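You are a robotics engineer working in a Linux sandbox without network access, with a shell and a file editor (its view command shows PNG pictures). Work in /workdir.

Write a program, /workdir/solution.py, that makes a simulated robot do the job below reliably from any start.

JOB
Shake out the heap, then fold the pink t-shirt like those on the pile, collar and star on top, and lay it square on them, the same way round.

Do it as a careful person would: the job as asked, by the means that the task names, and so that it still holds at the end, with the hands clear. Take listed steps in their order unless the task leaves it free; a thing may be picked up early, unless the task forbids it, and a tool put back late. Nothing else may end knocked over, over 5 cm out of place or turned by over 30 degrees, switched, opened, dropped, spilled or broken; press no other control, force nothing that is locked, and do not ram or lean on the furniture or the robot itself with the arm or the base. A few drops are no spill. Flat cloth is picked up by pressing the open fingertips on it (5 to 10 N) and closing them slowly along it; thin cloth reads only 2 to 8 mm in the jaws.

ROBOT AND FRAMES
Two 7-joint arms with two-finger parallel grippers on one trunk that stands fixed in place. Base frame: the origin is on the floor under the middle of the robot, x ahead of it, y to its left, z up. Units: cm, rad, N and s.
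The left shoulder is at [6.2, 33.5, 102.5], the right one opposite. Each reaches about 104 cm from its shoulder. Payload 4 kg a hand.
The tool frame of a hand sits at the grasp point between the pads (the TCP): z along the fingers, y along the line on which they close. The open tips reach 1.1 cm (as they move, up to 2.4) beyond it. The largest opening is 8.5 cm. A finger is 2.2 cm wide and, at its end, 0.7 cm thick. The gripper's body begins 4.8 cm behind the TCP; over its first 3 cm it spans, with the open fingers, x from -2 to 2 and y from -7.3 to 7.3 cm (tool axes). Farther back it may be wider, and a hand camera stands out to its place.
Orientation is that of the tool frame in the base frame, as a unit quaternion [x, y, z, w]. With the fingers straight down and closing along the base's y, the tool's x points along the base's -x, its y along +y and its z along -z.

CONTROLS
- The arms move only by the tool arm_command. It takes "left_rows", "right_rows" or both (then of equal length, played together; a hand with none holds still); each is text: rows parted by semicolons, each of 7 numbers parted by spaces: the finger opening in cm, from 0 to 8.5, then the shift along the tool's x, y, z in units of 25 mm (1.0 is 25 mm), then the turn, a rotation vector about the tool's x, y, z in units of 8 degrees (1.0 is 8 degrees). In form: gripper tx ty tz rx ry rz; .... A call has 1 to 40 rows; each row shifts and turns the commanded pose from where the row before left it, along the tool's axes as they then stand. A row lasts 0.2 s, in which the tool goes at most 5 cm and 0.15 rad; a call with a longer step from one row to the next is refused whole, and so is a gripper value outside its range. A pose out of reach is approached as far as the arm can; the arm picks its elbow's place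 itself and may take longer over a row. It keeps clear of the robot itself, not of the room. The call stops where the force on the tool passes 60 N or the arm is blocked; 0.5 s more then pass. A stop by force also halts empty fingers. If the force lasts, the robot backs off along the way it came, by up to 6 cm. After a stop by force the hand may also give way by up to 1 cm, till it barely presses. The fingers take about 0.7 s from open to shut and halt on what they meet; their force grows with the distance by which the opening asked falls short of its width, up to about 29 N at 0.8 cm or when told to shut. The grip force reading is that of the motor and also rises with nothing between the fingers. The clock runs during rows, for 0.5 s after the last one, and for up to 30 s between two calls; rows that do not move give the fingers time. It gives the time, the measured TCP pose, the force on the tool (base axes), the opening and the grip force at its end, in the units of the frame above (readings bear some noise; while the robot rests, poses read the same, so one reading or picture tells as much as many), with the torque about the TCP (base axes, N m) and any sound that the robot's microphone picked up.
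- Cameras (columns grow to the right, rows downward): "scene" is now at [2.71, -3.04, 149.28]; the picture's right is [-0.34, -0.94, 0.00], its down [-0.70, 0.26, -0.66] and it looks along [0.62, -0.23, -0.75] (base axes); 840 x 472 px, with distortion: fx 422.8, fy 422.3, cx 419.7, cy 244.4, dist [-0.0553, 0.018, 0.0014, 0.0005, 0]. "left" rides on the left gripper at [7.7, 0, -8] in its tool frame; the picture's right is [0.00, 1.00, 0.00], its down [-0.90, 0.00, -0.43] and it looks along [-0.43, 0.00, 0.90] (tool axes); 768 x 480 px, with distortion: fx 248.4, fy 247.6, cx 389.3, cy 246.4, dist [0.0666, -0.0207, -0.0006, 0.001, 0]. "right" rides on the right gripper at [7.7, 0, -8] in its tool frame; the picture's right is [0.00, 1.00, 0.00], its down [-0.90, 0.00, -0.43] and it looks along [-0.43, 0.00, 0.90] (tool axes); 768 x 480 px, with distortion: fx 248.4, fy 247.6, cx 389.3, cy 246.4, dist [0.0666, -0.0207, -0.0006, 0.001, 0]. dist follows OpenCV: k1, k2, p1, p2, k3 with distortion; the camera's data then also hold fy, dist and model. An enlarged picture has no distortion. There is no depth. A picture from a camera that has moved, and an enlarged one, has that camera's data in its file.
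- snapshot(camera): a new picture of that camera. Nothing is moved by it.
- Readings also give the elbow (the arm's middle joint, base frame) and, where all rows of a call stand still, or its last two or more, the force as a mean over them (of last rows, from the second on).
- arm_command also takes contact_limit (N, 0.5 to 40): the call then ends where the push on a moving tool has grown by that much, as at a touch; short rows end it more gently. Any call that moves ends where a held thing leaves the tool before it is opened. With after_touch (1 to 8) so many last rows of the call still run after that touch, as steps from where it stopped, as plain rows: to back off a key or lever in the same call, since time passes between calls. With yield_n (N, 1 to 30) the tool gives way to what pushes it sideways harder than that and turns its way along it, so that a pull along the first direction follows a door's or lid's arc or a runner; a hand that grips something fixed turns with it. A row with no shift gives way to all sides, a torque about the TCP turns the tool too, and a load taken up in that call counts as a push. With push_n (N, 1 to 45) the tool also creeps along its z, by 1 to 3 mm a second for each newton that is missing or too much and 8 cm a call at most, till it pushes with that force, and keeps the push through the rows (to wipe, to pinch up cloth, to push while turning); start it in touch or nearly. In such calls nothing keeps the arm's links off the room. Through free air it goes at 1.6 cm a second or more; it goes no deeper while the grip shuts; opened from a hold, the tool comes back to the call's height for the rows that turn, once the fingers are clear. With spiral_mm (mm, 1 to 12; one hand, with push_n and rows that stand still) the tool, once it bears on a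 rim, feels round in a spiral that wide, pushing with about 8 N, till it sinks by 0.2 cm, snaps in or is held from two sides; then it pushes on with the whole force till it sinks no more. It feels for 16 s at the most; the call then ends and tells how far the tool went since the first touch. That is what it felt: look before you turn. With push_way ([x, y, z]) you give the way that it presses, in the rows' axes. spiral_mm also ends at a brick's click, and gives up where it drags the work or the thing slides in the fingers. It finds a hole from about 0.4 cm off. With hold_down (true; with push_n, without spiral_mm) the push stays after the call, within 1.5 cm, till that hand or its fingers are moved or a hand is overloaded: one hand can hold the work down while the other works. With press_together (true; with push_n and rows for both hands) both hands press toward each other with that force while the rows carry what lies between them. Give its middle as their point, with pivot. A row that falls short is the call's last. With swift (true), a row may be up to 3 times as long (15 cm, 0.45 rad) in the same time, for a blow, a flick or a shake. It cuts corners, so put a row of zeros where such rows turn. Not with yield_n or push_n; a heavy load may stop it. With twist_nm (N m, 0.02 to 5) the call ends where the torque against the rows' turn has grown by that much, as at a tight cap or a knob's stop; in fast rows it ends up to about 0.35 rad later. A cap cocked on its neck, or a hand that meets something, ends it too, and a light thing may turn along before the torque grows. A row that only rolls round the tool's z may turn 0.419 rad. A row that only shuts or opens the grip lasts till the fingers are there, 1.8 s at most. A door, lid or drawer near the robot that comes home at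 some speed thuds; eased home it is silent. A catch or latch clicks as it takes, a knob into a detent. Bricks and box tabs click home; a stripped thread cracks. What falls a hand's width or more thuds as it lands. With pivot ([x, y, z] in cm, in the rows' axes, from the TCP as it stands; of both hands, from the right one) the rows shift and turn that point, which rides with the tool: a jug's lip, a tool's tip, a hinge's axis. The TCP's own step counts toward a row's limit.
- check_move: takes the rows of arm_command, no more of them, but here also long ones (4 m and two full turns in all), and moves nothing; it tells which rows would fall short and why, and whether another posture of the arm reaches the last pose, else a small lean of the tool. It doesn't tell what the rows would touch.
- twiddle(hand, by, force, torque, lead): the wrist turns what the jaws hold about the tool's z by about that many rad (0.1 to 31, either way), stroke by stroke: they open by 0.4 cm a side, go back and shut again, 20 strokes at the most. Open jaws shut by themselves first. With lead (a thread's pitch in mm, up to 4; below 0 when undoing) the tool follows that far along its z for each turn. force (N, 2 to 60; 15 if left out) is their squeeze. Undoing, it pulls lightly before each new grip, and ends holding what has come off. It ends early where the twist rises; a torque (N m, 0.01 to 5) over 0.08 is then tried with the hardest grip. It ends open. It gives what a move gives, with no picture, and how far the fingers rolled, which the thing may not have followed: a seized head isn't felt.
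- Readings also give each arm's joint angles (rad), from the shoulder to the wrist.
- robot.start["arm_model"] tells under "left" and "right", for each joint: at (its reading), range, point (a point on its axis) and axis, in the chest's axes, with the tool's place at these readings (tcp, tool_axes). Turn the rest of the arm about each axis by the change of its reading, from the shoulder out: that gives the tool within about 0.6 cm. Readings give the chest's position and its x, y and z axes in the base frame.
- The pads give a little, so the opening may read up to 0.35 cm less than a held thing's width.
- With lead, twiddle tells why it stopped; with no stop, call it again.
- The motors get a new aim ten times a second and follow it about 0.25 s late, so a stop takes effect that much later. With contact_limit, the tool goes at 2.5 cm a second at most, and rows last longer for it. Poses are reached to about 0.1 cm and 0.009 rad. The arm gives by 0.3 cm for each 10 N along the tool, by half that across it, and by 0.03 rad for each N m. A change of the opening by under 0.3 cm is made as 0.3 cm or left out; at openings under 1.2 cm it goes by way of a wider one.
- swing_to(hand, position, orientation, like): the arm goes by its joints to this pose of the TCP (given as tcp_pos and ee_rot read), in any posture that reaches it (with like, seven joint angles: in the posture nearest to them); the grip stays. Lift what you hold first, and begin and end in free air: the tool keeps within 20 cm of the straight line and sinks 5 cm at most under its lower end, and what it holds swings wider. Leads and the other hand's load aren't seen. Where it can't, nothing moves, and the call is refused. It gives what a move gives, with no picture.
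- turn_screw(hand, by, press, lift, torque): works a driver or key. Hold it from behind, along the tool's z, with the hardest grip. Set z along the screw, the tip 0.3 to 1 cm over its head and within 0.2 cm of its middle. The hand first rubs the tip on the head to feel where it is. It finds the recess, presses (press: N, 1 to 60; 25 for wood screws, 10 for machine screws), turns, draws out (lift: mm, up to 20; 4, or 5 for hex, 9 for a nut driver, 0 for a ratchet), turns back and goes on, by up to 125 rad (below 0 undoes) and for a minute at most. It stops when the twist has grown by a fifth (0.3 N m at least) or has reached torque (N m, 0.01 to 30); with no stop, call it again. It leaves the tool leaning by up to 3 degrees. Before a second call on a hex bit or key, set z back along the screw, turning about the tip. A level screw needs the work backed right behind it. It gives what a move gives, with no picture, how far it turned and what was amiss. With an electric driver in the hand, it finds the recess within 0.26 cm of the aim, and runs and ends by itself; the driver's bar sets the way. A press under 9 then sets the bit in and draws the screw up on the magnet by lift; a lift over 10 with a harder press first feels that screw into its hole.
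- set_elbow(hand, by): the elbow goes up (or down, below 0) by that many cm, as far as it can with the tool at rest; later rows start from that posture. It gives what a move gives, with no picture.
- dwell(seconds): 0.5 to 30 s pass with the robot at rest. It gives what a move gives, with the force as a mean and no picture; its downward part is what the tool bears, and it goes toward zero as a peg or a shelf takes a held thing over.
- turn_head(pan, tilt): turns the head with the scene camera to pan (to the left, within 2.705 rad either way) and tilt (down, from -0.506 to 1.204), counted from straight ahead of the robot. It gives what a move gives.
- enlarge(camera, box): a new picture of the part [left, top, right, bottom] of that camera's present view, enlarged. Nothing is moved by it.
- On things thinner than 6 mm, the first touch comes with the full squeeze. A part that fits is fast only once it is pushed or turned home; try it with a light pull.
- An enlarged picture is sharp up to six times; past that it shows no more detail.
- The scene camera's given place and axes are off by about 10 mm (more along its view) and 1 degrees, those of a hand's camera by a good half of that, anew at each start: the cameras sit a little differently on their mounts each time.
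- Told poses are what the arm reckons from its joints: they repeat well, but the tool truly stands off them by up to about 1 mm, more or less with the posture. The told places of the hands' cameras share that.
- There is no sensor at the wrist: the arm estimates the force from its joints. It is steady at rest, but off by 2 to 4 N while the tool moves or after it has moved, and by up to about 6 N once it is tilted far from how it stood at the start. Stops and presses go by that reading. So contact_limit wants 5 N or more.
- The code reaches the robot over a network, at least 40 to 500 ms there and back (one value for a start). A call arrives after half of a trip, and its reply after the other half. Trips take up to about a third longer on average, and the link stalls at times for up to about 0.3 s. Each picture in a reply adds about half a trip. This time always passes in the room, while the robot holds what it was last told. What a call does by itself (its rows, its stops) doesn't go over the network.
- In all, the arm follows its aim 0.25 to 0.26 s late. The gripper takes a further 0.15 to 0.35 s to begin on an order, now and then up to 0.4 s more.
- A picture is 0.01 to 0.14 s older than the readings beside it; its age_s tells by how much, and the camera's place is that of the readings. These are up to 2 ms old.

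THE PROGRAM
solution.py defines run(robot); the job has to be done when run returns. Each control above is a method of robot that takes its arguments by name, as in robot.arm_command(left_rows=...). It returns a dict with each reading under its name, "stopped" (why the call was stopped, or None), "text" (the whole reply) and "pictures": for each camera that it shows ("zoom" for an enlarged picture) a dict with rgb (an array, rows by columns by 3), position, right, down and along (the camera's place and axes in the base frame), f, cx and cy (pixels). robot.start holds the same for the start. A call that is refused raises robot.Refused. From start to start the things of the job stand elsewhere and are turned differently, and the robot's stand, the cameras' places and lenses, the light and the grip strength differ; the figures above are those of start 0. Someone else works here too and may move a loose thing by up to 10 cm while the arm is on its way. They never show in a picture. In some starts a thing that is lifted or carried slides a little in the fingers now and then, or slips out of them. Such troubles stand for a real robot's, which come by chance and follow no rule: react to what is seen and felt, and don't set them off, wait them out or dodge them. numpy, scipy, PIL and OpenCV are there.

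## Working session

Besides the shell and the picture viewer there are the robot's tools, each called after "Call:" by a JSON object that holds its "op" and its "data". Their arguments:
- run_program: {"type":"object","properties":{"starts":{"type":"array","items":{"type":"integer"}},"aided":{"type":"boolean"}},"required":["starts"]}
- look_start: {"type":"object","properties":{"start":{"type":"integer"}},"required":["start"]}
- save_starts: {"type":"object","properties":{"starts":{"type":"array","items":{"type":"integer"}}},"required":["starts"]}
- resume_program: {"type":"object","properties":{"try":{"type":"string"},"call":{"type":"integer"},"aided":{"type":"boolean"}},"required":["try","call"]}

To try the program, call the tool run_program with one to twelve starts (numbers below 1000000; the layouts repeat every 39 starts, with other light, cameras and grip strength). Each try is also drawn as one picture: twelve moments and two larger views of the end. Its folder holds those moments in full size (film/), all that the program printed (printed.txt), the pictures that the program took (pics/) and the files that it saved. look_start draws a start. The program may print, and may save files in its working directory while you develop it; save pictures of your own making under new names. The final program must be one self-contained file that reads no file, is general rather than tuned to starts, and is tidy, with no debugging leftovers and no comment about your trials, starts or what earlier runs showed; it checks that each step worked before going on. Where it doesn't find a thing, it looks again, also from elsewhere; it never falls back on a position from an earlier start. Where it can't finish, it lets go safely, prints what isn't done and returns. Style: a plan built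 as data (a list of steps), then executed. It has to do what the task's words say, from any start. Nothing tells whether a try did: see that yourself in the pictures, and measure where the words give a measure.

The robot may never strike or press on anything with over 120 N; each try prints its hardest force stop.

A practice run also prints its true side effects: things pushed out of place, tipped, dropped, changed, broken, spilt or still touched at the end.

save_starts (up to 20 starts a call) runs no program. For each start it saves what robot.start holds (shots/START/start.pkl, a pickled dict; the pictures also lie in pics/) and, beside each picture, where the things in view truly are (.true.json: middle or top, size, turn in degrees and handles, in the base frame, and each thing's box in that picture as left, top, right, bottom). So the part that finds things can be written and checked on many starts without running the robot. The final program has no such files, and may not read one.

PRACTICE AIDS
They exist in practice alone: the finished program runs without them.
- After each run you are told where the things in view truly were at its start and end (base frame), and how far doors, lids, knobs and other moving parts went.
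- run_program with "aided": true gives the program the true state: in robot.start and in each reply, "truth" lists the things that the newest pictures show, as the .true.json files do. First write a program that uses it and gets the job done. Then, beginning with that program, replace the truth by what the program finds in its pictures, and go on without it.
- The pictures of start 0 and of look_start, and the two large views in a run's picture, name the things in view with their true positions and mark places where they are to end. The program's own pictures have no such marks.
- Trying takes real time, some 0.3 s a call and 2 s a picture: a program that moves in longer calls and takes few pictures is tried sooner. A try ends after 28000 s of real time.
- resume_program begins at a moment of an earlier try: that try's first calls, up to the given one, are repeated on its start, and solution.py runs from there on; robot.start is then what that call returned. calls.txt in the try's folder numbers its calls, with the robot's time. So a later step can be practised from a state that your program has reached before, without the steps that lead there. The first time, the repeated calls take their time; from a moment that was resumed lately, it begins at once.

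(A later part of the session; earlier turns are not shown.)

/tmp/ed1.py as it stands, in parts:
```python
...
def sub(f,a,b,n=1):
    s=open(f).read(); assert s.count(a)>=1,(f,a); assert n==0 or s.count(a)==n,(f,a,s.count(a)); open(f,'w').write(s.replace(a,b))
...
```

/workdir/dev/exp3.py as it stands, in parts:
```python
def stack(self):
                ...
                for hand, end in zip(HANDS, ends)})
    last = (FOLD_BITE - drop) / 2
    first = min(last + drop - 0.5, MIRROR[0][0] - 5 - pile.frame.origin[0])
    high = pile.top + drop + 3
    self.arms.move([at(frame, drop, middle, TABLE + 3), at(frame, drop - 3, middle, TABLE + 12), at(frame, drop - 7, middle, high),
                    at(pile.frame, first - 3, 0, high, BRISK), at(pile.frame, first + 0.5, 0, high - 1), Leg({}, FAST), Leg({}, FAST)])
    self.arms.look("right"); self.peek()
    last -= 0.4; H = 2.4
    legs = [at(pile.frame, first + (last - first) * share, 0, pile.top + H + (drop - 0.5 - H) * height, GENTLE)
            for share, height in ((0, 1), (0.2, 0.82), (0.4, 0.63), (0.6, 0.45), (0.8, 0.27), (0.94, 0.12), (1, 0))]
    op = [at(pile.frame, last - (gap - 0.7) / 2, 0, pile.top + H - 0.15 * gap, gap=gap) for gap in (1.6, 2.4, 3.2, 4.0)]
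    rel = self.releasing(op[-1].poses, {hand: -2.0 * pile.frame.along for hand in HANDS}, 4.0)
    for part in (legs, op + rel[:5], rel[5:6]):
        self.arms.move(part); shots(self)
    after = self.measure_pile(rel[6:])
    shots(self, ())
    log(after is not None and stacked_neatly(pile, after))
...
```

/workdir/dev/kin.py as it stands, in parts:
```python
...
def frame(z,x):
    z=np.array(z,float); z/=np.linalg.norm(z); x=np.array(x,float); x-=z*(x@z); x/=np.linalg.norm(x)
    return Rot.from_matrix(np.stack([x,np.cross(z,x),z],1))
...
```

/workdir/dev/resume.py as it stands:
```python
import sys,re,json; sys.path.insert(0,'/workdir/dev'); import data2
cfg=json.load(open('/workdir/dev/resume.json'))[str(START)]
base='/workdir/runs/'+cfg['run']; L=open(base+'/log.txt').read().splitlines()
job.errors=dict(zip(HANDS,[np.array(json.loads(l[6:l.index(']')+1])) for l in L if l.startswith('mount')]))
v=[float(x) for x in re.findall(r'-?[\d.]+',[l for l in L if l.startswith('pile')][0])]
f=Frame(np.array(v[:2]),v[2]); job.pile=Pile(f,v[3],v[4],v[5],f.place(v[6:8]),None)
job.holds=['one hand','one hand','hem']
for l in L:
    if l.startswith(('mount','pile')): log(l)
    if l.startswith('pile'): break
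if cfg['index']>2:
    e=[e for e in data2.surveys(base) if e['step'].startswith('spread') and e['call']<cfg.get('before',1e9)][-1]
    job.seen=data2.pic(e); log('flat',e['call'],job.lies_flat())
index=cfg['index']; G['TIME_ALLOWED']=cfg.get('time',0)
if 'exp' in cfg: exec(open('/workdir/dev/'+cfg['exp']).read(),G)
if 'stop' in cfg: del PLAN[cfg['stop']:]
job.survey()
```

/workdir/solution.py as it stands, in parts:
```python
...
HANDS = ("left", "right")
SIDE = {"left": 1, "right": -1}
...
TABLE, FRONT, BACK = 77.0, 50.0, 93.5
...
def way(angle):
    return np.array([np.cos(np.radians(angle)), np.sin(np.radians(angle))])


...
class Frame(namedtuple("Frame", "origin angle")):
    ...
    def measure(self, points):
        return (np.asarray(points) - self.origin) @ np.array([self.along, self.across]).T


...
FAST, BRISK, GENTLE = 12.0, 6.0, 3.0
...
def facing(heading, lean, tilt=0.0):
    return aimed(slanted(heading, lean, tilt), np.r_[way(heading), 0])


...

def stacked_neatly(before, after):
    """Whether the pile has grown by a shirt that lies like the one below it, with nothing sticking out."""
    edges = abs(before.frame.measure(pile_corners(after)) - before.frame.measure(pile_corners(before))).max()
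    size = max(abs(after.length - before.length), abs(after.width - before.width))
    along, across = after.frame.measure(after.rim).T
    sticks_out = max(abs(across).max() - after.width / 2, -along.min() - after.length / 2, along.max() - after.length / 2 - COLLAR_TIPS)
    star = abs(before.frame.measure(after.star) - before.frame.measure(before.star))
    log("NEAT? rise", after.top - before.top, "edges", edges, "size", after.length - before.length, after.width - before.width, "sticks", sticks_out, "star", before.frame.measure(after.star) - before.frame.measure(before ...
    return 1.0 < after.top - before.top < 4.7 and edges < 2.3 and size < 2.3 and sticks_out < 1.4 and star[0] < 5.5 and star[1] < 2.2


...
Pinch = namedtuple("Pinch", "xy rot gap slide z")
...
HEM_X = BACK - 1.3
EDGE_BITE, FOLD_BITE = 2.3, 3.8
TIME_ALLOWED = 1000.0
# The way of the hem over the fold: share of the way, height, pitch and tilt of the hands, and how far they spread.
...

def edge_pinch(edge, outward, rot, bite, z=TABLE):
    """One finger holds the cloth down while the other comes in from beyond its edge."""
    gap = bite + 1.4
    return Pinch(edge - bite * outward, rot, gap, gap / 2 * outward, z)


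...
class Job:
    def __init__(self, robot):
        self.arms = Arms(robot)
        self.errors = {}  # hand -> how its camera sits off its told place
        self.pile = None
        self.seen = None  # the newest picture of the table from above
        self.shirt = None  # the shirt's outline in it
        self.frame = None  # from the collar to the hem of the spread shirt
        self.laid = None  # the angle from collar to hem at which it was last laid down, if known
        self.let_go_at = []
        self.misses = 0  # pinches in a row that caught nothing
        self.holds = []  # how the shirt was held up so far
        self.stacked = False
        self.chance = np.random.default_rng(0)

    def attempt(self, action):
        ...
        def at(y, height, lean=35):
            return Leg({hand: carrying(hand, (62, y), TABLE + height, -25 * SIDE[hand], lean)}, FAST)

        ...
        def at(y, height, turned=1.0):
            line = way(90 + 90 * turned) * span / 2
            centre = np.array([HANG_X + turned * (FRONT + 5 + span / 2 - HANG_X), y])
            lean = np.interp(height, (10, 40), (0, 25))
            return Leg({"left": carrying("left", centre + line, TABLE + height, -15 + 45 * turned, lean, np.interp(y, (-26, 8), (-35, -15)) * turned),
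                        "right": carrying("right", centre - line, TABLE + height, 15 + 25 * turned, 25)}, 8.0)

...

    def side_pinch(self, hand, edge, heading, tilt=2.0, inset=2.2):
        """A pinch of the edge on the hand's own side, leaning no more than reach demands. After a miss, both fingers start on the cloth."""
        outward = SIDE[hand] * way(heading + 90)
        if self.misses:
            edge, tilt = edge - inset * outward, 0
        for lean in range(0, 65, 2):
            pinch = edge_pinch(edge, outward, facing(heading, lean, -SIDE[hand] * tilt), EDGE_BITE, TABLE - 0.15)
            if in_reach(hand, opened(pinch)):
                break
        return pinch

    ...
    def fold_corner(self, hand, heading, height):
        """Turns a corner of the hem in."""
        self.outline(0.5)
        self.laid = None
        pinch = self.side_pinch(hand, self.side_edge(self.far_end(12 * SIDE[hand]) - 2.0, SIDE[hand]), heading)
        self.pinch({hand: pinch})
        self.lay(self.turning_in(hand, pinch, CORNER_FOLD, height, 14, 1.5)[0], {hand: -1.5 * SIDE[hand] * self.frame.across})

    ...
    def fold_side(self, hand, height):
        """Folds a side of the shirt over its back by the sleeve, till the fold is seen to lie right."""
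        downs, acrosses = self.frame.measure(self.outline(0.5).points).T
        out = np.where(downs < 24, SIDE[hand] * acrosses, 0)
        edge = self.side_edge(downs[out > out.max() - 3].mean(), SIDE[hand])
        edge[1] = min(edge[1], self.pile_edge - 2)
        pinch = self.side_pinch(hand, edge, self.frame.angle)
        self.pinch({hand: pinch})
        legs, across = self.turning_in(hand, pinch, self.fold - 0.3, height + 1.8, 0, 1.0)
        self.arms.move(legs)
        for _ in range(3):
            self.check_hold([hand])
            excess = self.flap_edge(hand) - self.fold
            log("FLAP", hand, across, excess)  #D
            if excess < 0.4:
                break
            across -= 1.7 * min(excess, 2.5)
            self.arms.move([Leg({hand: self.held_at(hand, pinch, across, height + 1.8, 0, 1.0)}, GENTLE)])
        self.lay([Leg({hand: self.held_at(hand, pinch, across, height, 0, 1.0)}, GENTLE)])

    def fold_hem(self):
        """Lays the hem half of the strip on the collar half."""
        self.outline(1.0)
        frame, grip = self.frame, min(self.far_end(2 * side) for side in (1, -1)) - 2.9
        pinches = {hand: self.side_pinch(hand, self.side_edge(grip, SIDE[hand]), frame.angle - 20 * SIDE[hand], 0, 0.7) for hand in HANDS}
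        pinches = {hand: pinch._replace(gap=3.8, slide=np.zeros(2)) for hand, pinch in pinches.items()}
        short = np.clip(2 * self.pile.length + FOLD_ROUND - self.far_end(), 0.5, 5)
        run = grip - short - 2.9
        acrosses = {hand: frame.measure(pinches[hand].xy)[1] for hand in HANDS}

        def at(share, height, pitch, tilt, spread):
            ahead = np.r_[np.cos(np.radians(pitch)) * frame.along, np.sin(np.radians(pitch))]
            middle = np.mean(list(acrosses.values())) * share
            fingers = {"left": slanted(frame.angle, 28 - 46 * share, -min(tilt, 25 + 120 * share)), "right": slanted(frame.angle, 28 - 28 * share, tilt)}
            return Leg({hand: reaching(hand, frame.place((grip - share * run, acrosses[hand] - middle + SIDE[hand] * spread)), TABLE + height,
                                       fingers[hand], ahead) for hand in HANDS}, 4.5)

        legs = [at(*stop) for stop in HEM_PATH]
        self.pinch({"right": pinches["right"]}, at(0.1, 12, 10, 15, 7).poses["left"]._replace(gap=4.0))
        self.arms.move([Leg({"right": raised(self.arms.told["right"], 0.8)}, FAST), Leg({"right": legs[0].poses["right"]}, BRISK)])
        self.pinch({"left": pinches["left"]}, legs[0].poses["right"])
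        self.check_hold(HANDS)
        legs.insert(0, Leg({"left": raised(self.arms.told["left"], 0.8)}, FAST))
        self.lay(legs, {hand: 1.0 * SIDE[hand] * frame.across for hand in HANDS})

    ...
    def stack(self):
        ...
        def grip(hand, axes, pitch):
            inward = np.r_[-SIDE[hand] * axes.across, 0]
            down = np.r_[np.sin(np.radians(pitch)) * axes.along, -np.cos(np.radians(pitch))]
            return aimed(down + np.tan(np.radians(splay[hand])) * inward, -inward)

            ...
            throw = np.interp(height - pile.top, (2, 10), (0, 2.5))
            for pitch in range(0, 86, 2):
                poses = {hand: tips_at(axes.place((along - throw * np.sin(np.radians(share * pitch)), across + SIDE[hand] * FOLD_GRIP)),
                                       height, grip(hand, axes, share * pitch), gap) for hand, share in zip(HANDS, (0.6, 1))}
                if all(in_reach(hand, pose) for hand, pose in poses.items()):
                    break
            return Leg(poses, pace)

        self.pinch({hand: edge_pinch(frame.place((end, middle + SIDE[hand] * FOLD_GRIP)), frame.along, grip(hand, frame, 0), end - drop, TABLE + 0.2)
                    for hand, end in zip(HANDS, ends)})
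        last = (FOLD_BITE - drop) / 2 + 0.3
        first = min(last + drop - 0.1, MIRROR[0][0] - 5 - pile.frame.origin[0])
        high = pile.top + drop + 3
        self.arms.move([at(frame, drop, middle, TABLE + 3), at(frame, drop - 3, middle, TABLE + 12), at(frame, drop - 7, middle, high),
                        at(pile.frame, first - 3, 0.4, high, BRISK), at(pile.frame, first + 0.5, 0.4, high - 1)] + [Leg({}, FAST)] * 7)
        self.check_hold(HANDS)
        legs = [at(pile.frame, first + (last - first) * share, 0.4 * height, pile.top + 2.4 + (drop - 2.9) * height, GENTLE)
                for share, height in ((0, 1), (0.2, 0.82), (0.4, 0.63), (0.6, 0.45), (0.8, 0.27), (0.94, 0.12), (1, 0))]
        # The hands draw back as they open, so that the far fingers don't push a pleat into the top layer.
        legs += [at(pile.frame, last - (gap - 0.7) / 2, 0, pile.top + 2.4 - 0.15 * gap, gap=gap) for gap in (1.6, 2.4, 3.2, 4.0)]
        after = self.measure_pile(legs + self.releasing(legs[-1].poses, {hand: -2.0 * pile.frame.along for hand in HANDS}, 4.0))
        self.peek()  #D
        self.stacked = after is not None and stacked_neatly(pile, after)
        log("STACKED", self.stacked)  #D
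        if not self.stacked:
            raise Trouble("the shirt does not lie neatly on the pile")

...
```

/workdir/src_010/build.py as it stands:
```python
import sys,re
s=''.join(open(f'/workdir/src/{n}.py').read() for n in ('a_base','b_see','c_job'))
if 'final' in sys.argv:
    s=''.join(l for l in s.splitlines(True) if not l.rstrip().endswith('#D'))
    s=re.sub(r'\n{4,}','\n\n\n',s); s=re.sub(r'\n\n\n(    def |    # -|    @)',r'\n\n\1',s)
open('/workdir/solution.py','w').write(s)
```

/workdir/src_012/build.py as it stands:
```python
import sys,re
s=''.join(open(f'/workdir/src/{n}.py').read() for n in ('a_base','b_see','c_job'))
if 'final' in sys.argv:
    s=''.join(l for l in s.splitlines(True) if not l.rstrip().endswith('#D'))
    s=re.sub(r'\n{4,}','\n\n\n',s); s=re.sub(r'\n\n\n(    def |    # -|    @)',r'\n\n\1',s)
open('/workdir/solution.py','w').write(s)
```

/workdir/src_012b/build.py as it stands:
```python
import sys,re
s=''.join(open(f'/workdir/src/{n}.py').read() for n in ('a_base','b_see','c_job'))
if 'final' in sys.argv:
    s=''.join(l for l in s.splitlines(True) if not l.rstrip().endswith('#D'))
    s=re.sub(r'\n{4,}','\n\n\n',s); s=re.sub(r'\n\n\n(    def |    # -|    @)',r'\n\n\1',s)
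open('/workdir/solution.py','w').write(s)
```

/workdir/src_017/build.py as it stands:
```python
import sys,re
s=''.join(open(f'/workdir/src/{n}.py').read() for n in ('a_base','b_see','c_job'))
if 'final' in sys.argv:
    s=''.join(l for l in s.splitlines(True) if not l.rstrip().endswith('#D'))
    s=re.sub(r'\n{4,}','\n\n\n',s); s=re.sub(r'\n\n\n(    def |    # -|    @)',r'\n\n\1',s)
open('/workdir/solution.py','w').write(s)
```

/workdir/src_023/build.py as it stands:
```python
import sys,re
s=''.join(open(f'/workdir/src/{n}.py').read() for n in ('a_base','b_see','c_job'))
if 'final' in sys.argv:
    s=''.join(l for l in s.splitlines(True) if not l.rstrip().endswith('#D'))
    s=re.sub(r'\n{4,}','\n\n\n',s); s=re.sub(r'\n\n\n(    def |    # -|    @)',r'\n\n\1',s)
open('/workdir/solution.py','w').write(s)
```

View /workdir/view/sb.png

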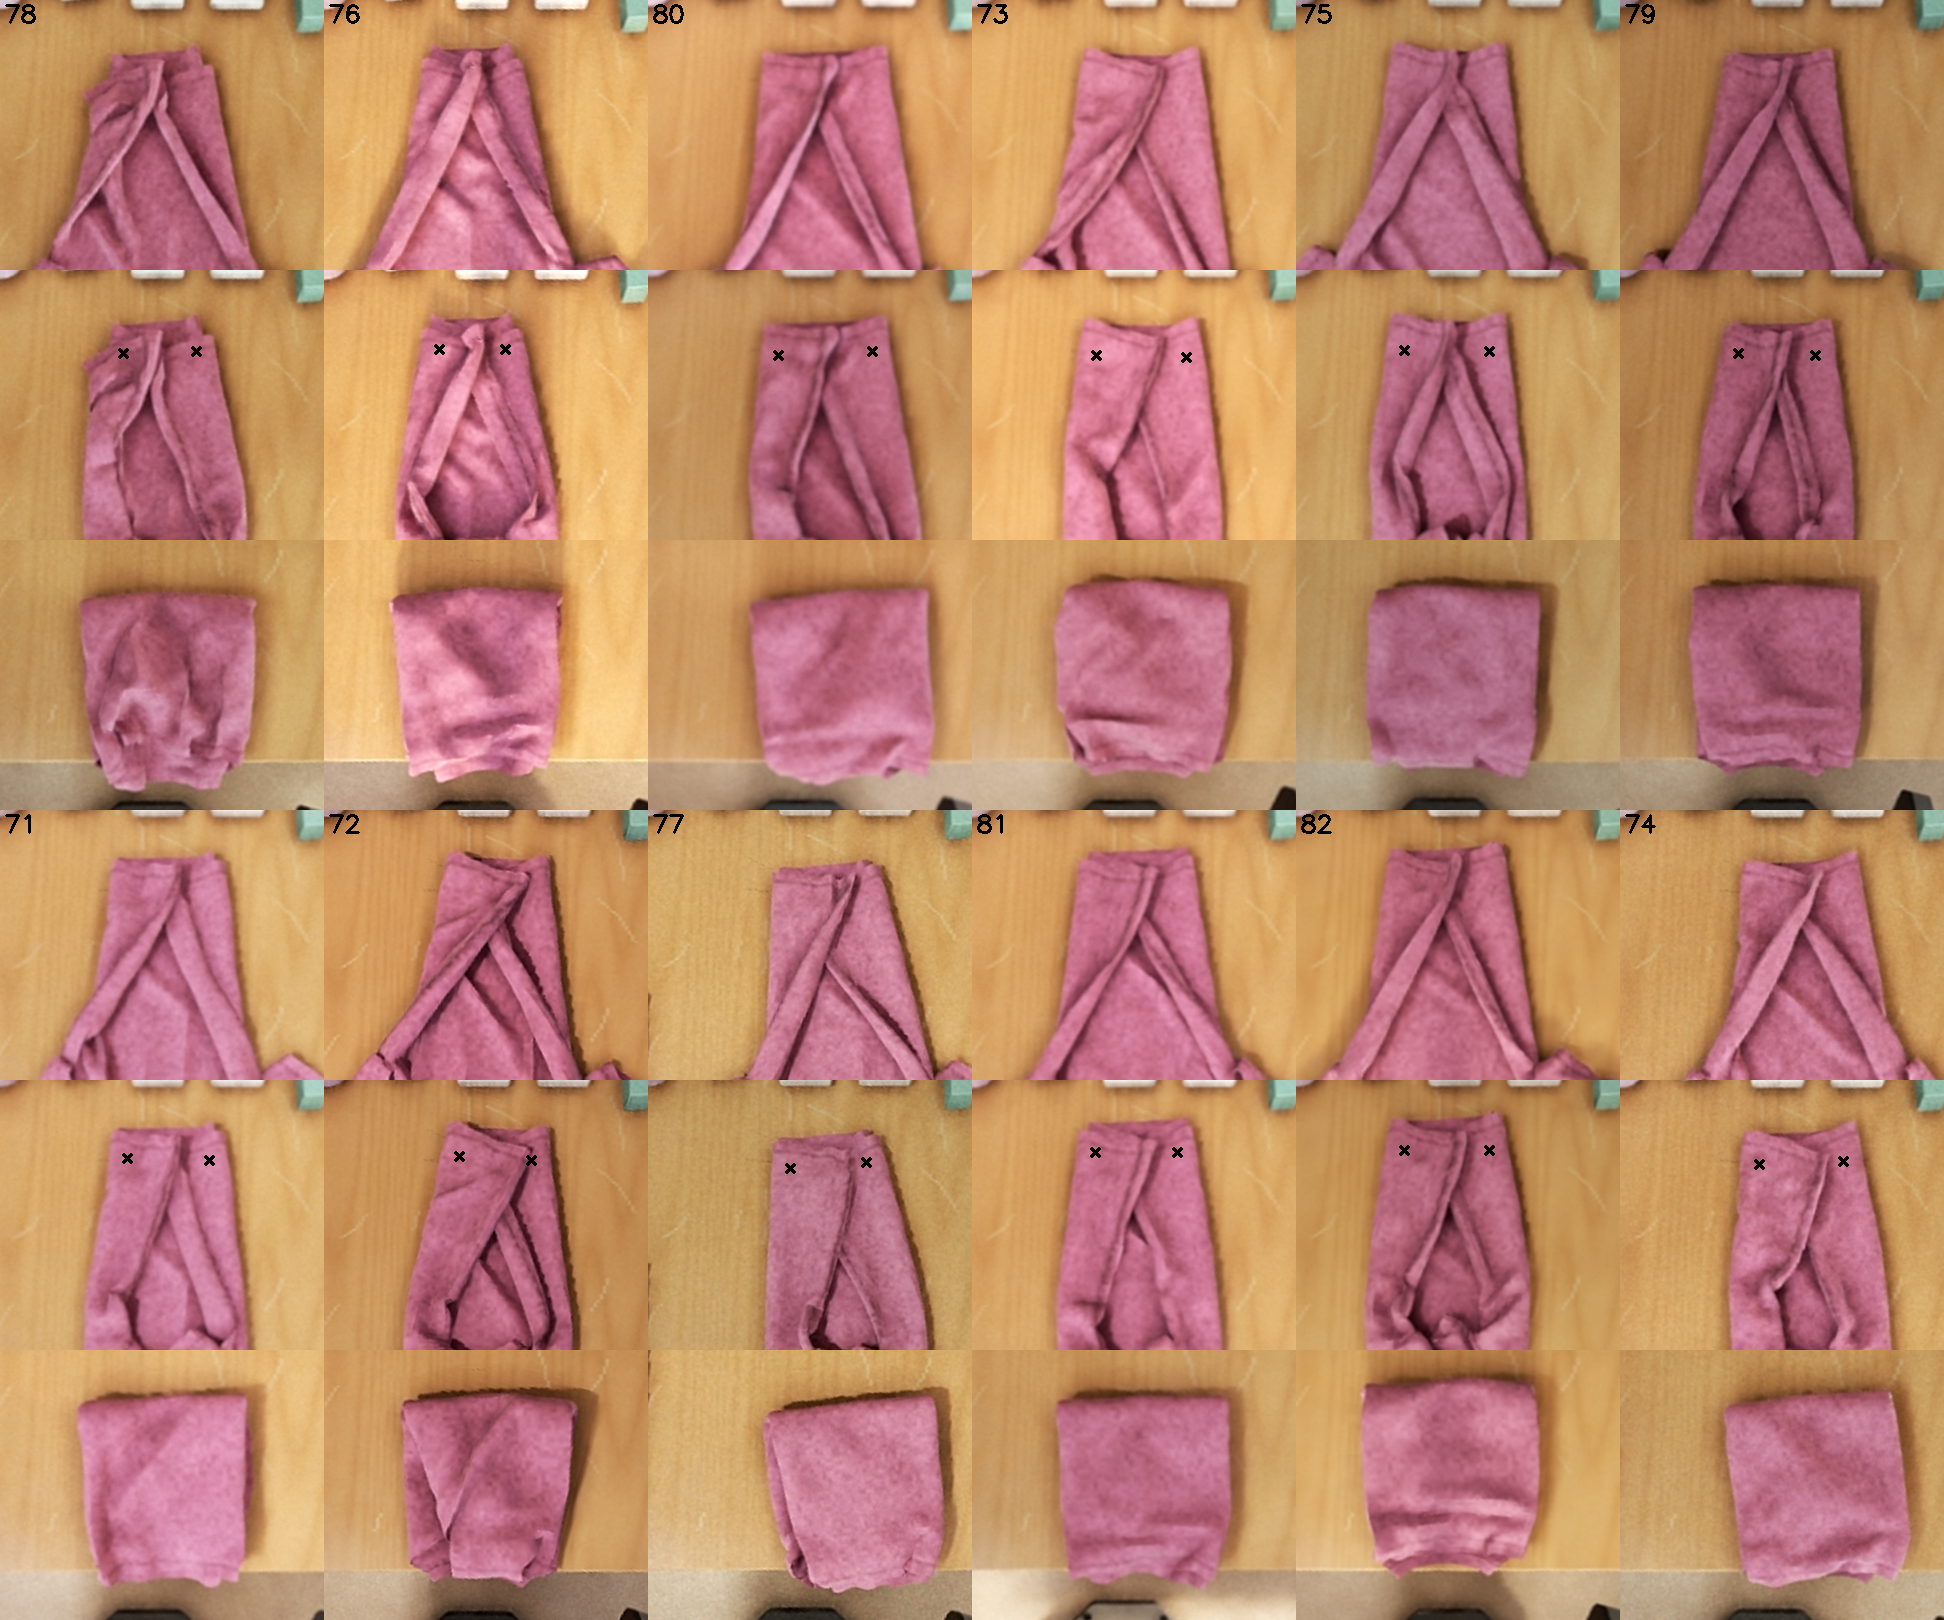

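```bash
cd /workdir; python - <<'E'
exec(open('/tmp/ed1.py').read())
sub(C,'''    def side_pinch(self, hand, edge, heading, tilt=2.0, inset=2.2):
        """A pinch of the edge on the hand's own side, leaning no more than reach demands. After a miss, both fingers start on the cloth."""
        outward = SIDE[hand] * way(heading + 90)
        if self.misses:
            edge, tilt = edge - inset * outward, 0
        for lean in range(0, 65, 2):
            pinch = edge_pinch(edge, outward, facing(heading, lean, -SIDE[hand] * tilt), EDGE_BITE, TABLE - 0.15)
''','''    def side_pinch(self, hand, edge, heading, bites):
        """A pinch of the edge on the hand's own side, leaning no more than reach demands; after a miss, with the second bite."""
        bite = bites[self.misses > 0]
        for lean in range(0, 65, 2):
            pinch = edge_pinch(edge, SIDE[hand] * way(heading + 90), facing(heading, lean, -SIDE[hand] * bite.tilt), bite, TABLE - 0.15)
''')
sub(C,'''def edge_pinch(edge, outward, rot, bite, z=TABLE):
    """One finger holds the cloth down while the other comes in from beyond its edge."""
    gap = bite + 1.4
    return Pinch(edge - bite * outward, rot, gap, gap / 2 * outward, z)
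''','''def edge_pinch(edge, outward, rot, bite, z):
    """The inner finger holds the cloth down while the outer one brings the edge in."""
    return Pinch(edge - bite.meet * outward, rot, bite.inner - bite.outer, (bite.meet - (bite.inner + bite.outer) / 2) * outward, z)
''')
sub(C,'''EDGE_BITE, FOLD_BITE = 2.3, 3.8
''','''# How far within an edge the outer and the inner finger start and where they meet, and the hand's tilt.
Bite = namedtuple("Bite", "outer inner meet tilt")
SIDE_BITES = (Bite(-1.4, 2.3, 2.3, 2), Bite(0.8, 4.5, 4.5, 0))
HEM_BITES = {"left": (Bite(-0.6, 3.4, 3.1, 1), Bite(0.4, 4.2, 3.1, 0)), "right": (Bite(0.4, 4.2, 2.3, 0), Bite(1.1, 4.9, 3.0, 0))}
FOLD_BITE = 3.8
''')
sub(C,'''SIDE[hand]), heading)
''','''SIDE[hand]), heading, SIDE_BITES)
''')
sub(C,'''self.side_pinch(hand, edge, self.frame.angle)''','''self.side_pinch(hand, edge, self.frame.angle, SIDE_BITES)''')
sub(C,'''frame.angle - 20 * SIDE[hand], 0, 0.7) for hand in HANDS}
        pinches = {hand: pinch._replace(gap=3.8, slide=np.zeros(2)) for hand, pinch in pinches.items()}
''','''frame.angle - 20 * SIDE[hand], HEM_BITES[hand]) for hand in HANDS}
''')
sub(C,'''        acrosses = {hand: frame.measure(pinches[hand].xy)[1] for hand in HANDS}
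''','''        left, right = (frame.measure(pinches[hand].xy)[1] for hand in HANDS)
''')
sub(C,'''            middle = np.mean(list(acrosses.values())) * share
''','''            middle, half = (left + right) / 2 * (1 - share), max((left - right) / 2 + spread, 1.3)
''')
sub(C,'''acrosses[hand] - middle + SIDE[hand] * spread)''','''middle + SIDE[hand] * half)''')
sub(C,'''frame.along, grip(hand, frame, 0), end - drop, TABLE + 0.2)
                    for hand, end in zip(HANDS, ends)})''','''frame.along, grip(hand, frame, 0),
                                     Bite(-1.4, end - drop, end - drop, 0), TABLE + 0.2) for hand, end in zip(HANDS, ends)})''')
sub(C,'''first - 3, 0.4, high, BRISK), at(pile.frame, first + 0.5, 0.4, high - 1)]''','''first - 3, 0, high, BRISK), at(pile.frame, first + 0.5, 0, high - 1)]''')
sub(C,'''share, 0.4 * height, pile.top''','''share, 0, pile.top''')
sub(C,'''        self.stacked = after is not None and stacked_neatly(pile, after)
''','''        self.stacked = after is not None and stacked_neatly(pile, after, self.margin)
        self.margin = 0.0
''')
sub(C,'''        self.stacked = False
        self.chance''','''        self.stacked = False
        self.margin = 0.4  # by how much the first fold has to be neater than needed, as it can still be done again
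        self.chance''')
sub(B,'''def stacked_neatly(before, after):''','''def stacked_neatly(before, after, margin):''')
sub(B,'''    return 1.0 < after.top - before.top < 4.7 and edges < 2.3 and size < 2.3 and sticks_out < 1.4 and star[0] < 5.5 and star[1] < 2.2
''','''    rise = after.top - before.top
    return rise > 1.0 and max(rise - 4.7, edges - 2.3, size - 2.3, sticks_out - 1.4, star[0] - 5.5, star[1] - 2.2) < -margin
''')
E
python src/build.py; cat dev/t4.py | head -40; python - <<'E'
import sys; sys.path.insert(0,'/workdir')
import importlib.util, numpy as np
def load(p):
    s=importlib.util.spec_from_file_location('m',p); m=importlib.util.module_from_spec(s); s.loader.exec_module(m); return m
old,new=load('/workdir/runs/023_start71/solution.py'),load('/workdir/solution.py')
class J: misses=0
for miss in (0,1):
    J.misses=miss
    for h in ('left','right'):
        a=old.Job.side_pinch(J,h,np.array([86.,-3]),5); b=new.Job.side_pinch(J,h,np.array([86.,-3]),5,new.SIDE_BITES)
        print(miss,h,a.xy,b.xy,a.gap,b.gap,a.slide.round(2),b.slide.round(2),(a.rot.inv()*b.rot).magnitude())
        c=new.Job.side_pinch(J,h,np.array([86.,0]),0,new.HEM_BITES[h]); print('   hem',c.xy,c.gap,c.slide.round(2))
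E
```

```text
from fake2 import *
if 'v' not in sys.argv: S.log=lambda *a:None
for py,yaw,px,n in ((22.5,0,65.5,22),(39,-8,68,0),(39,11,68,13),(25,-11,68,39),(23.4,5,66,24),(26,7,67,24),(28,0,66,24)):
  for sl in ('full',):
    print('==',py,yaw,sl); R,J=job(py,yaw,px,n); F=S.Frame(J.lane.place((S.HEM_X-44.5,0)),J.lane.angle); J.holds=['hem']
    R.tag='forwards'; J.lay_forwards(27)
    J.now=outline(body(sl,sl),F); assert J.lies_flat(); T=[R.t]; J.flap_edge=lambda h:9.9
    R.tag='corners'; J.fold_corner('right',1,.9); J.fold_corner('left',-9,1.5); T.append(R.t)
    R.tag='right'; J.fold_side('right',1.4); T.append(R.t); J.now=outline(body(sl,'in'),F)
    R.tag='left'; J.fold_side('left',2.2); T.append(R.t); J.now=outline(body('in','in'),F)
    R.tag='hem'; J.fold_hem(); T.append(R.t); J.now=outline(body('in','in',22.5),F)
    R.tag='stack'; J.stack(); J.clear_hands(); T.append(R.t); print('   times',np.diff(T).round(), F.origin.round(1), round(F.angle,1))
0 left [86.20045821 -5.29124781] [86.20045821 -5.29124781] 3.6999999999999997 3.6999999999999997 [-0.16  1.84] [-0.16  1.84] 0.0
   hem [86.  -3.1] 4.0 [0.  1.7]
0 right [85.79954179 -0.70875219] [85.79954179 -0.70875219] 3.6999999999999997 3.6999999999999997 [ 0.16 -1.84] [ 0.16 -1.84] 0.0
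   hem [86.   2.3] 3.8000000000000003 [0. 0.]
1 left [86.39220084 -7.48287614] [86.39220084 -7.48287614] 3.6999999999999997 3.7 [-0.16  1.84] [-0.16  1.84] 0.0
   hem [86.  -3.1] 3.8000000000000003 [0.  0.8]
1 right [85.60779916  1.48287614] [85.60779916  1.48287614] 3.6999999999999997 3.7 [ 0.16 -1.84] [ 0.16 -1.84] 0.0
   hem [86.  3.] 3.8000000000000003 [-0. -0.]
```

```bash
cd /workdir; ls; ls runs | tail -20; wc -l src/*.py solution.py
```

```text
dev
pics
runs
shots
solution.py
src
src_006
src_008
src_009
src_010
src_012
src_012b
src_017
src_023
start0
view
017_start68
017_start69
017_start70
018_start68
019_start68
020_start68
021_start68
022_start68
023_start71
023_start72
023_start73
023_start74
023_start75
023_start76
023_start77
023_start78
023_start79
023_start80
023_start81
023_start82
   270 src/a_base.py
   292 src/b_see.py
     6 src/build.py
   721 src/c_job.py
  1283 solution.py
  2572 total
```

```bash
cd /workdir; cat src/a_base.py
```

```text
"""Shake out the pink t-shirt, fold it like those on the pile and lay it on them.

Lengths are in cm and angles in degrees, in the robot's base frame.
"""
import itertools
import os, time  #D
from collections import namedtuple

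import cv2
import numpy as np
from scipy import ndimage, optimize
from scipy.spatial.transform import Rotation

HANDS = ("left", "right")
SIDE = {"left": 1, "right": -1}
OTHER = {"left": "right", "right": "left"}
UP = np.array([0.0, 0.0, 1.0])

# The fixed furniture: the table's top and front edge, the back of its free part,
# and the boxes (low corner, high corner) that the hands keep out of.
TABLE, FRONT, BACK = 77.0, 50.0, 93.5
EXTRACTOR = ((73.5, -58.0, TABLE), (95.0, -29.5, TABLE + 7))
MIRROR = ((83.0, 21.0, TABLE), (105.0, 70.0, TABLE + 55))
SUNDRIES = ((BACK, -70.0, TABLE), (110.0, 70.0, TABLE + 5))

_log = open("log.txt", "w") if "runs" in os.getcwd() else None  #D
def log(*a): print(*[np.round(v, 2).tolist() if isinstance(v, (np.ndarray, float, np.floating)) else v for v in a], file=_log, flush=True)  #D
START = int(os.getcwd().split("start")[-1]) if _log else int(os.environ.get("START", 0))  #D


class Trouble(Exception):
    """A step has not had the result that it should have."""


# ---------------------------------------------------------------- geometry

def unit(vector):
    return np.asarray(vector, float) / max(np.linalg.norm(vector), 1e-9)


def way(angle):
    return np.array([np.cos(np.radians(angle)), np.sin(np.radians(angle))])


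def bearing(vector):
    return float(np.degrees(np.arctan2(vector[1], vector[0])))


def wrap(angle):
    return (angle + 180) % 360 - 180


def distance(a, b):
    return np.linalg.norm(np.subtract(a, b), axis=-1)


class Frame(namedtuple("Frame", "origin angle")):
    """Axes on the table: along the angle, and to the left of it."""

    @property
    def along(self):
        return way(self.angle)

    @property
    def across(self):
        return way(self.angle + 90)

    def place(self, points):
        return self.origin + np.asarray(points) @ np.array([self.along, self.across])

    def measure(self, points):
        return (np.asarray(points) - self.origin) @ np.array([self.along, self.across]).T


# ---------------------------------------------------------------- poses of the hands

Pose = namedtuple("Pose", "pos rot gap")
Leg = namedtuple("Leg", "poses pace")  # hand -> Pose, and the most cm in one row
FAST, BRISK, GENTLE = 12.0, 6.0, 3.0
UPPER_ARM, FOREARM, WRIST_TO_TCP, WRIST_REACH = 42.1, 31.4, 31.0, 70.5


def shoulder(hand):
    return np.array([6.2, 33.5 * SIDE[hand], 102.5])


def aimed(fingers, camera_side):
    """The tool's orientation from the way its fingers point and the side its camera is on."""
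    z = unit(fingers)
    x = unit(camera_side - (camera_side @ z) * z)
    return Rotation.from_matrix(np.column_stack([x, np.cross(z, x), z]))


def slanted(heading, lean, tilt=0.0):
    """Fingers that lean from straight down towards the heading, and tilt to the left of it."""
    return np.r_[np.tan(np.radians(lean)) * way(heading) + np.tan(np.radians(tilt)) * way(heading + 90), -1]


def facing(heading, lean, tilt=0.0):
    return aimed(slanted(heading, lean, tilt), np.r_[way(heading), 0])


def tips_at(xy, z, rot, gap=0.0):
    """The pose with the middle of the finger tips over xy and their lowest corner at z."""
    length = np.sqrt(5.7 ** 2 - (gap / 2 - 0.55) ** 2) - 3.3
    x_axis, y_axis, z_axis = rot.as_matrix().T
    drop = 1.1 * abs(x_axis[2]) + (gap / 2 + 0.7) * abs(y_axis[2])
    return Pose(np.r_[xy, z + drop] - length * z_axis, rot, gap)


def raised(pose, height):
    return pose._replace(pos=pose.pos + height * UP)


def wrist(pose):
    return pose.pos - pose.rot.apply([0, 0, WRIST_TO_TCP])


def elbow(hand, pose):
    line = wrist(pose) - shoulder(hand)
    span = min(np.linalg.norm(line), UPPER_ARM + FOREARM)
    along = (UPPER_ARM ** 2 - FOREARM ** 2 + span ** 2) / (2 * span)
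    lift = np.sqrt(max(UPPER_ARM ** 2 - along ** 2, 0))
    line = unit(line)
    return shoulder(hand) + along * line + lift * unit(UP - line[2] * line)


def in_reach(hand, pose):
    return distance(wrist(pose), shoulder(hand)) < WRIST_REACH


def across_chest(hand, pose):
    """Whether the arm would have to reach so far to the other side that it meets the trunk."""
    return SIDE[hand] * bearing(wrist(pose) - shoulder(hand)) < -42


def reaching(hand, xy, z, fingers, camera_side, gap=0.0):
    """Like tips_at, but the fingers swing away from the shoulder as far as reach demands."""
    outward = unit(np.r_[xy, z] - shoulder(hand))
    for share in np.arange(0, 4, 0.04):
        pose = tips_at(xy, z, aimed(unit(fingers) + share * outward, camera_side), gap)
        if in_reach(hand, pose):
            break
    return pose


def carrying(hand, xy, z, heading, lean, tilt=0.0):
    return reaching(hand, xy, z, slanted(heading, lean, tilt), np.r_[way(heading), 0])


# Balls (x, y, z, radius) in the tool's frame that cover the gripper, its camera and the wrist.
HAND_BALLS = np.array([(0, -2.3, 1.2, 1.3), (0, 2.3, 1.2, 1.3), (0, -2, -1, 1.6), (0, 2, -1, 1.6), (0, -4, -6, 2.4), (0, 4, -6, 2.4),
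                       (7.7, -3, -9.5, 2.3), (7.7, 3, -9.5, 2.3), *((0, 0, -back, 4.7) for back in (11, 16, 21, 26, 31))])


def balls(hand, pose):
    centres = np.vstack([pose.pos + pose.rot.apply(HAND_BALLS[:, :3]), np.linspace(wrist(pose), elbow(hand, pose), 7)])
    return centres, np.r_[HAND_BALLS[:, 3], np.full(7, 5.2)]


def gap_between(first, second):
    return (distance(first[0][:, None], second[0]) - first[1][:, None] - second[1]).min()


def gap_to_boxes(body, boxes):
    centres, radii = body
    return min((distance(centres, np.clip(centres, low, high)) - radii).min() for low, high in boxes)


def between(start, end, share):
    turn = (start.rot.inv() * end.rot).as_rotvec()
    return Pose(start.pos + share * (end.pos - start.pos), start.rot * Rotation.from_rotvec(share * turn), end.gap)


def clearance(start, legs):
    """The least distance between the two arms on their way through the legs."""
    least = np.inf
    for leg in legs:
        end = {**start, **leg.poses}
        for share in np.linspace(0.125, 1, 8):
            least = min(least, gap_between(*(balls(h, between(start[h], end[h], share)) for h in HANDS)))
        start = end
    return least


class Arms:
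    """Plays legs of motion, and keeps track of the poses that the robot was told."""

    def __init__(self, robot):
        self.robot = robot
        self.reading = robot.start
        self.told = {hand: self.measured(hand, min(robot.start[hand + "_finger_gap"], 8.5)) for hand in HANDS}
        self.count = 0  #D

    def call(self, control, **arguments):
        began = time.time()  #D
        reply = getattr(self.robot, control)(**arguments)
        if "left_tcp_pos" in reply:
            self.reading = reply
        self.count += 1  #D
        for q in (reply.get("truth") or []) if reply.get("pictures") else []:  #D
            if q["name"] == "pink t-shirt": log("  T", self.count, arguments.get("camera"), q["own_corners"], q["neck"], q["lies_open"], q["top_z"], {k: v for k, v in q.items() if k not in ("name", "own_corners", "neck", "lies_open", "top_z", "box", "centre")})  #D
        if control not in ("snapshot", "enlarge"): log(f"#{self.count} t={reply.get('time_s')} n={next((len(v.split(';')) for k, v in arguments.items() if 'rows' in k), 0)} real={time.time() - began:.0f} {(reply.get('stopped') or '')[:70]}", *(f"{h[0]}:{reply.get(h + '_tcp_pos')} g{reply.get(h + '_finger_gap')} F{reply.get(h + '_contact_force')} q{reply.get(h + '_joint angles')[5:]}" for h in HANDS if h + "_rows" in arguments))  #D
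        else: log("  P", self.count, control, arguments.get("camera"))  #D
        return reply

    def measured(self, hand, gap):
        return Pose(np.array(self.reading[hand + "_tcp_pos"], float), Rotation.from_quat(self.reading[hand + "_ee_rot"]), gap)

    def holding(self):
        return [hand for hand in HANDS if self.told[hand].gap == 0 and self.reading[hand + "_finger_gap"] > 0.1]

    def rows(self, leg, hands):
        goals = {hand: leg.poses.get(hand, self.told[hand]) for hand in hands}
        turns = {hand: (self.told[hand].rot.inv() * goals[hand].rot).as_rotvec() for hand in hands}
        length = max(max(distance(goals[hand].pos, self.told[hand].pos), np.linalg.norm(turns[hand]) / 0.033) for hand in hands)
        count = max(1, int(np.ceil(length / leg.pace)))
        for index in range(count):
            row = {}
            for hand in hands:
                start, turn = self.told[hand], turns[hand] / count
                shift = (start.rot * Rotation.from_rotvec(turn * index)).inv().apply(goals[hand].pos - start.pos) / count
                row[hand] = np.r_[goals[hand].gap, shift / 2.5, np.degrees(turn) / 8]
            yield row
        self.told.update(goals)

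    def play(self, legs, **options):
        """Runs the legs; False if the robot stopped on the way."""
        hands = [hand for hand in HANDS if any(hand in leg.poses for leg in legs)]
        rows = [row for leg in legs for row in self.rows(leg, hands)]
        for first in range(0, len(rows), 40):
            part = rows[first:first + 40]
            texts = {hand + "_rows": ";".join(" ".join(f"{value:.4f}" for value in row[hand]) for row in part) for hand in hands}
            swift = any(np.linalg.norm(row[hand][1:4]) > 1.99 or np.linalg.norm(row[hand][4:]) > 1.07 for row in part for hand in hands)
            reply = self.call("arm_command", **texts, **options, **({"swift": True} if swift else {}))
            stopped = reply["stopped"] or "out of reach" in reply["text"]
            if stopped:
                break
        missed = max(distance(self.measured(hand, 0).pos, self.told[hand].pos) for hand in hands)
        if missed > 1.1 and "contact_limit" not in options or "out of reach" in reply["text"]: log("   MISSED", missed, {h: np.round(self.told[h].pos, 1).tolist() for h in hands}, [l for l in reply["text"].splitlines() if "reach" in l])  #D
        twist = max((self.measured(h, 0).rot.inv() * self.told[h].rot).magnitude() for h in hands)  #D
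        if twist > 0.05: log("   TWIST", twist)  #D
        if stopped or missed > 2.5:
            for hand in hands:
                shut = self.reading[hand + "_finger_gap"] < 2
                self.told[hand] = self.measured(hand, 0.0 if shut else min(self.reading[hand + "_finger_gap"], 8.5))
            return False
        return True

    def move(self, legs):
        if not self.play(legs):
            raise Trouble("an arm stopped on its way, or the cloth slipped")

    def swing(self, hand, pose, like):
        """Takes the hand to the pose by the arm's joints, into a posture like the given one."""
        self.call("swing_to", hand=hand, position=pose.pos.tolist(), orientation=pose.rot.as_quat().tolist(), like=like)
        log("SWING", hand, self.reading[hand + "_joint angles"], self.reading[hand + "_tcp_pos"])  #D
        self.told[hand] = self.measured(hand, self.told[hand].gap)

    def route(self, start, goals):
        """Legs to the goals: both arms at once, or one after the other where they would meet."""
        orders = [[Leg(goals, FAST)]]
        if len(goals) == 2:
            orders += [[Leg({hand: goals[hand]}, FAST) for hand in order] for order in (HANDS, HANDS[::-1])]
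        return max(orders, key=lambda legs: min(clearance(start, legs), 4.0))

    def look(self, camera):
        return self.call("snapshot", camera=camera)["pictures"][camera]
```

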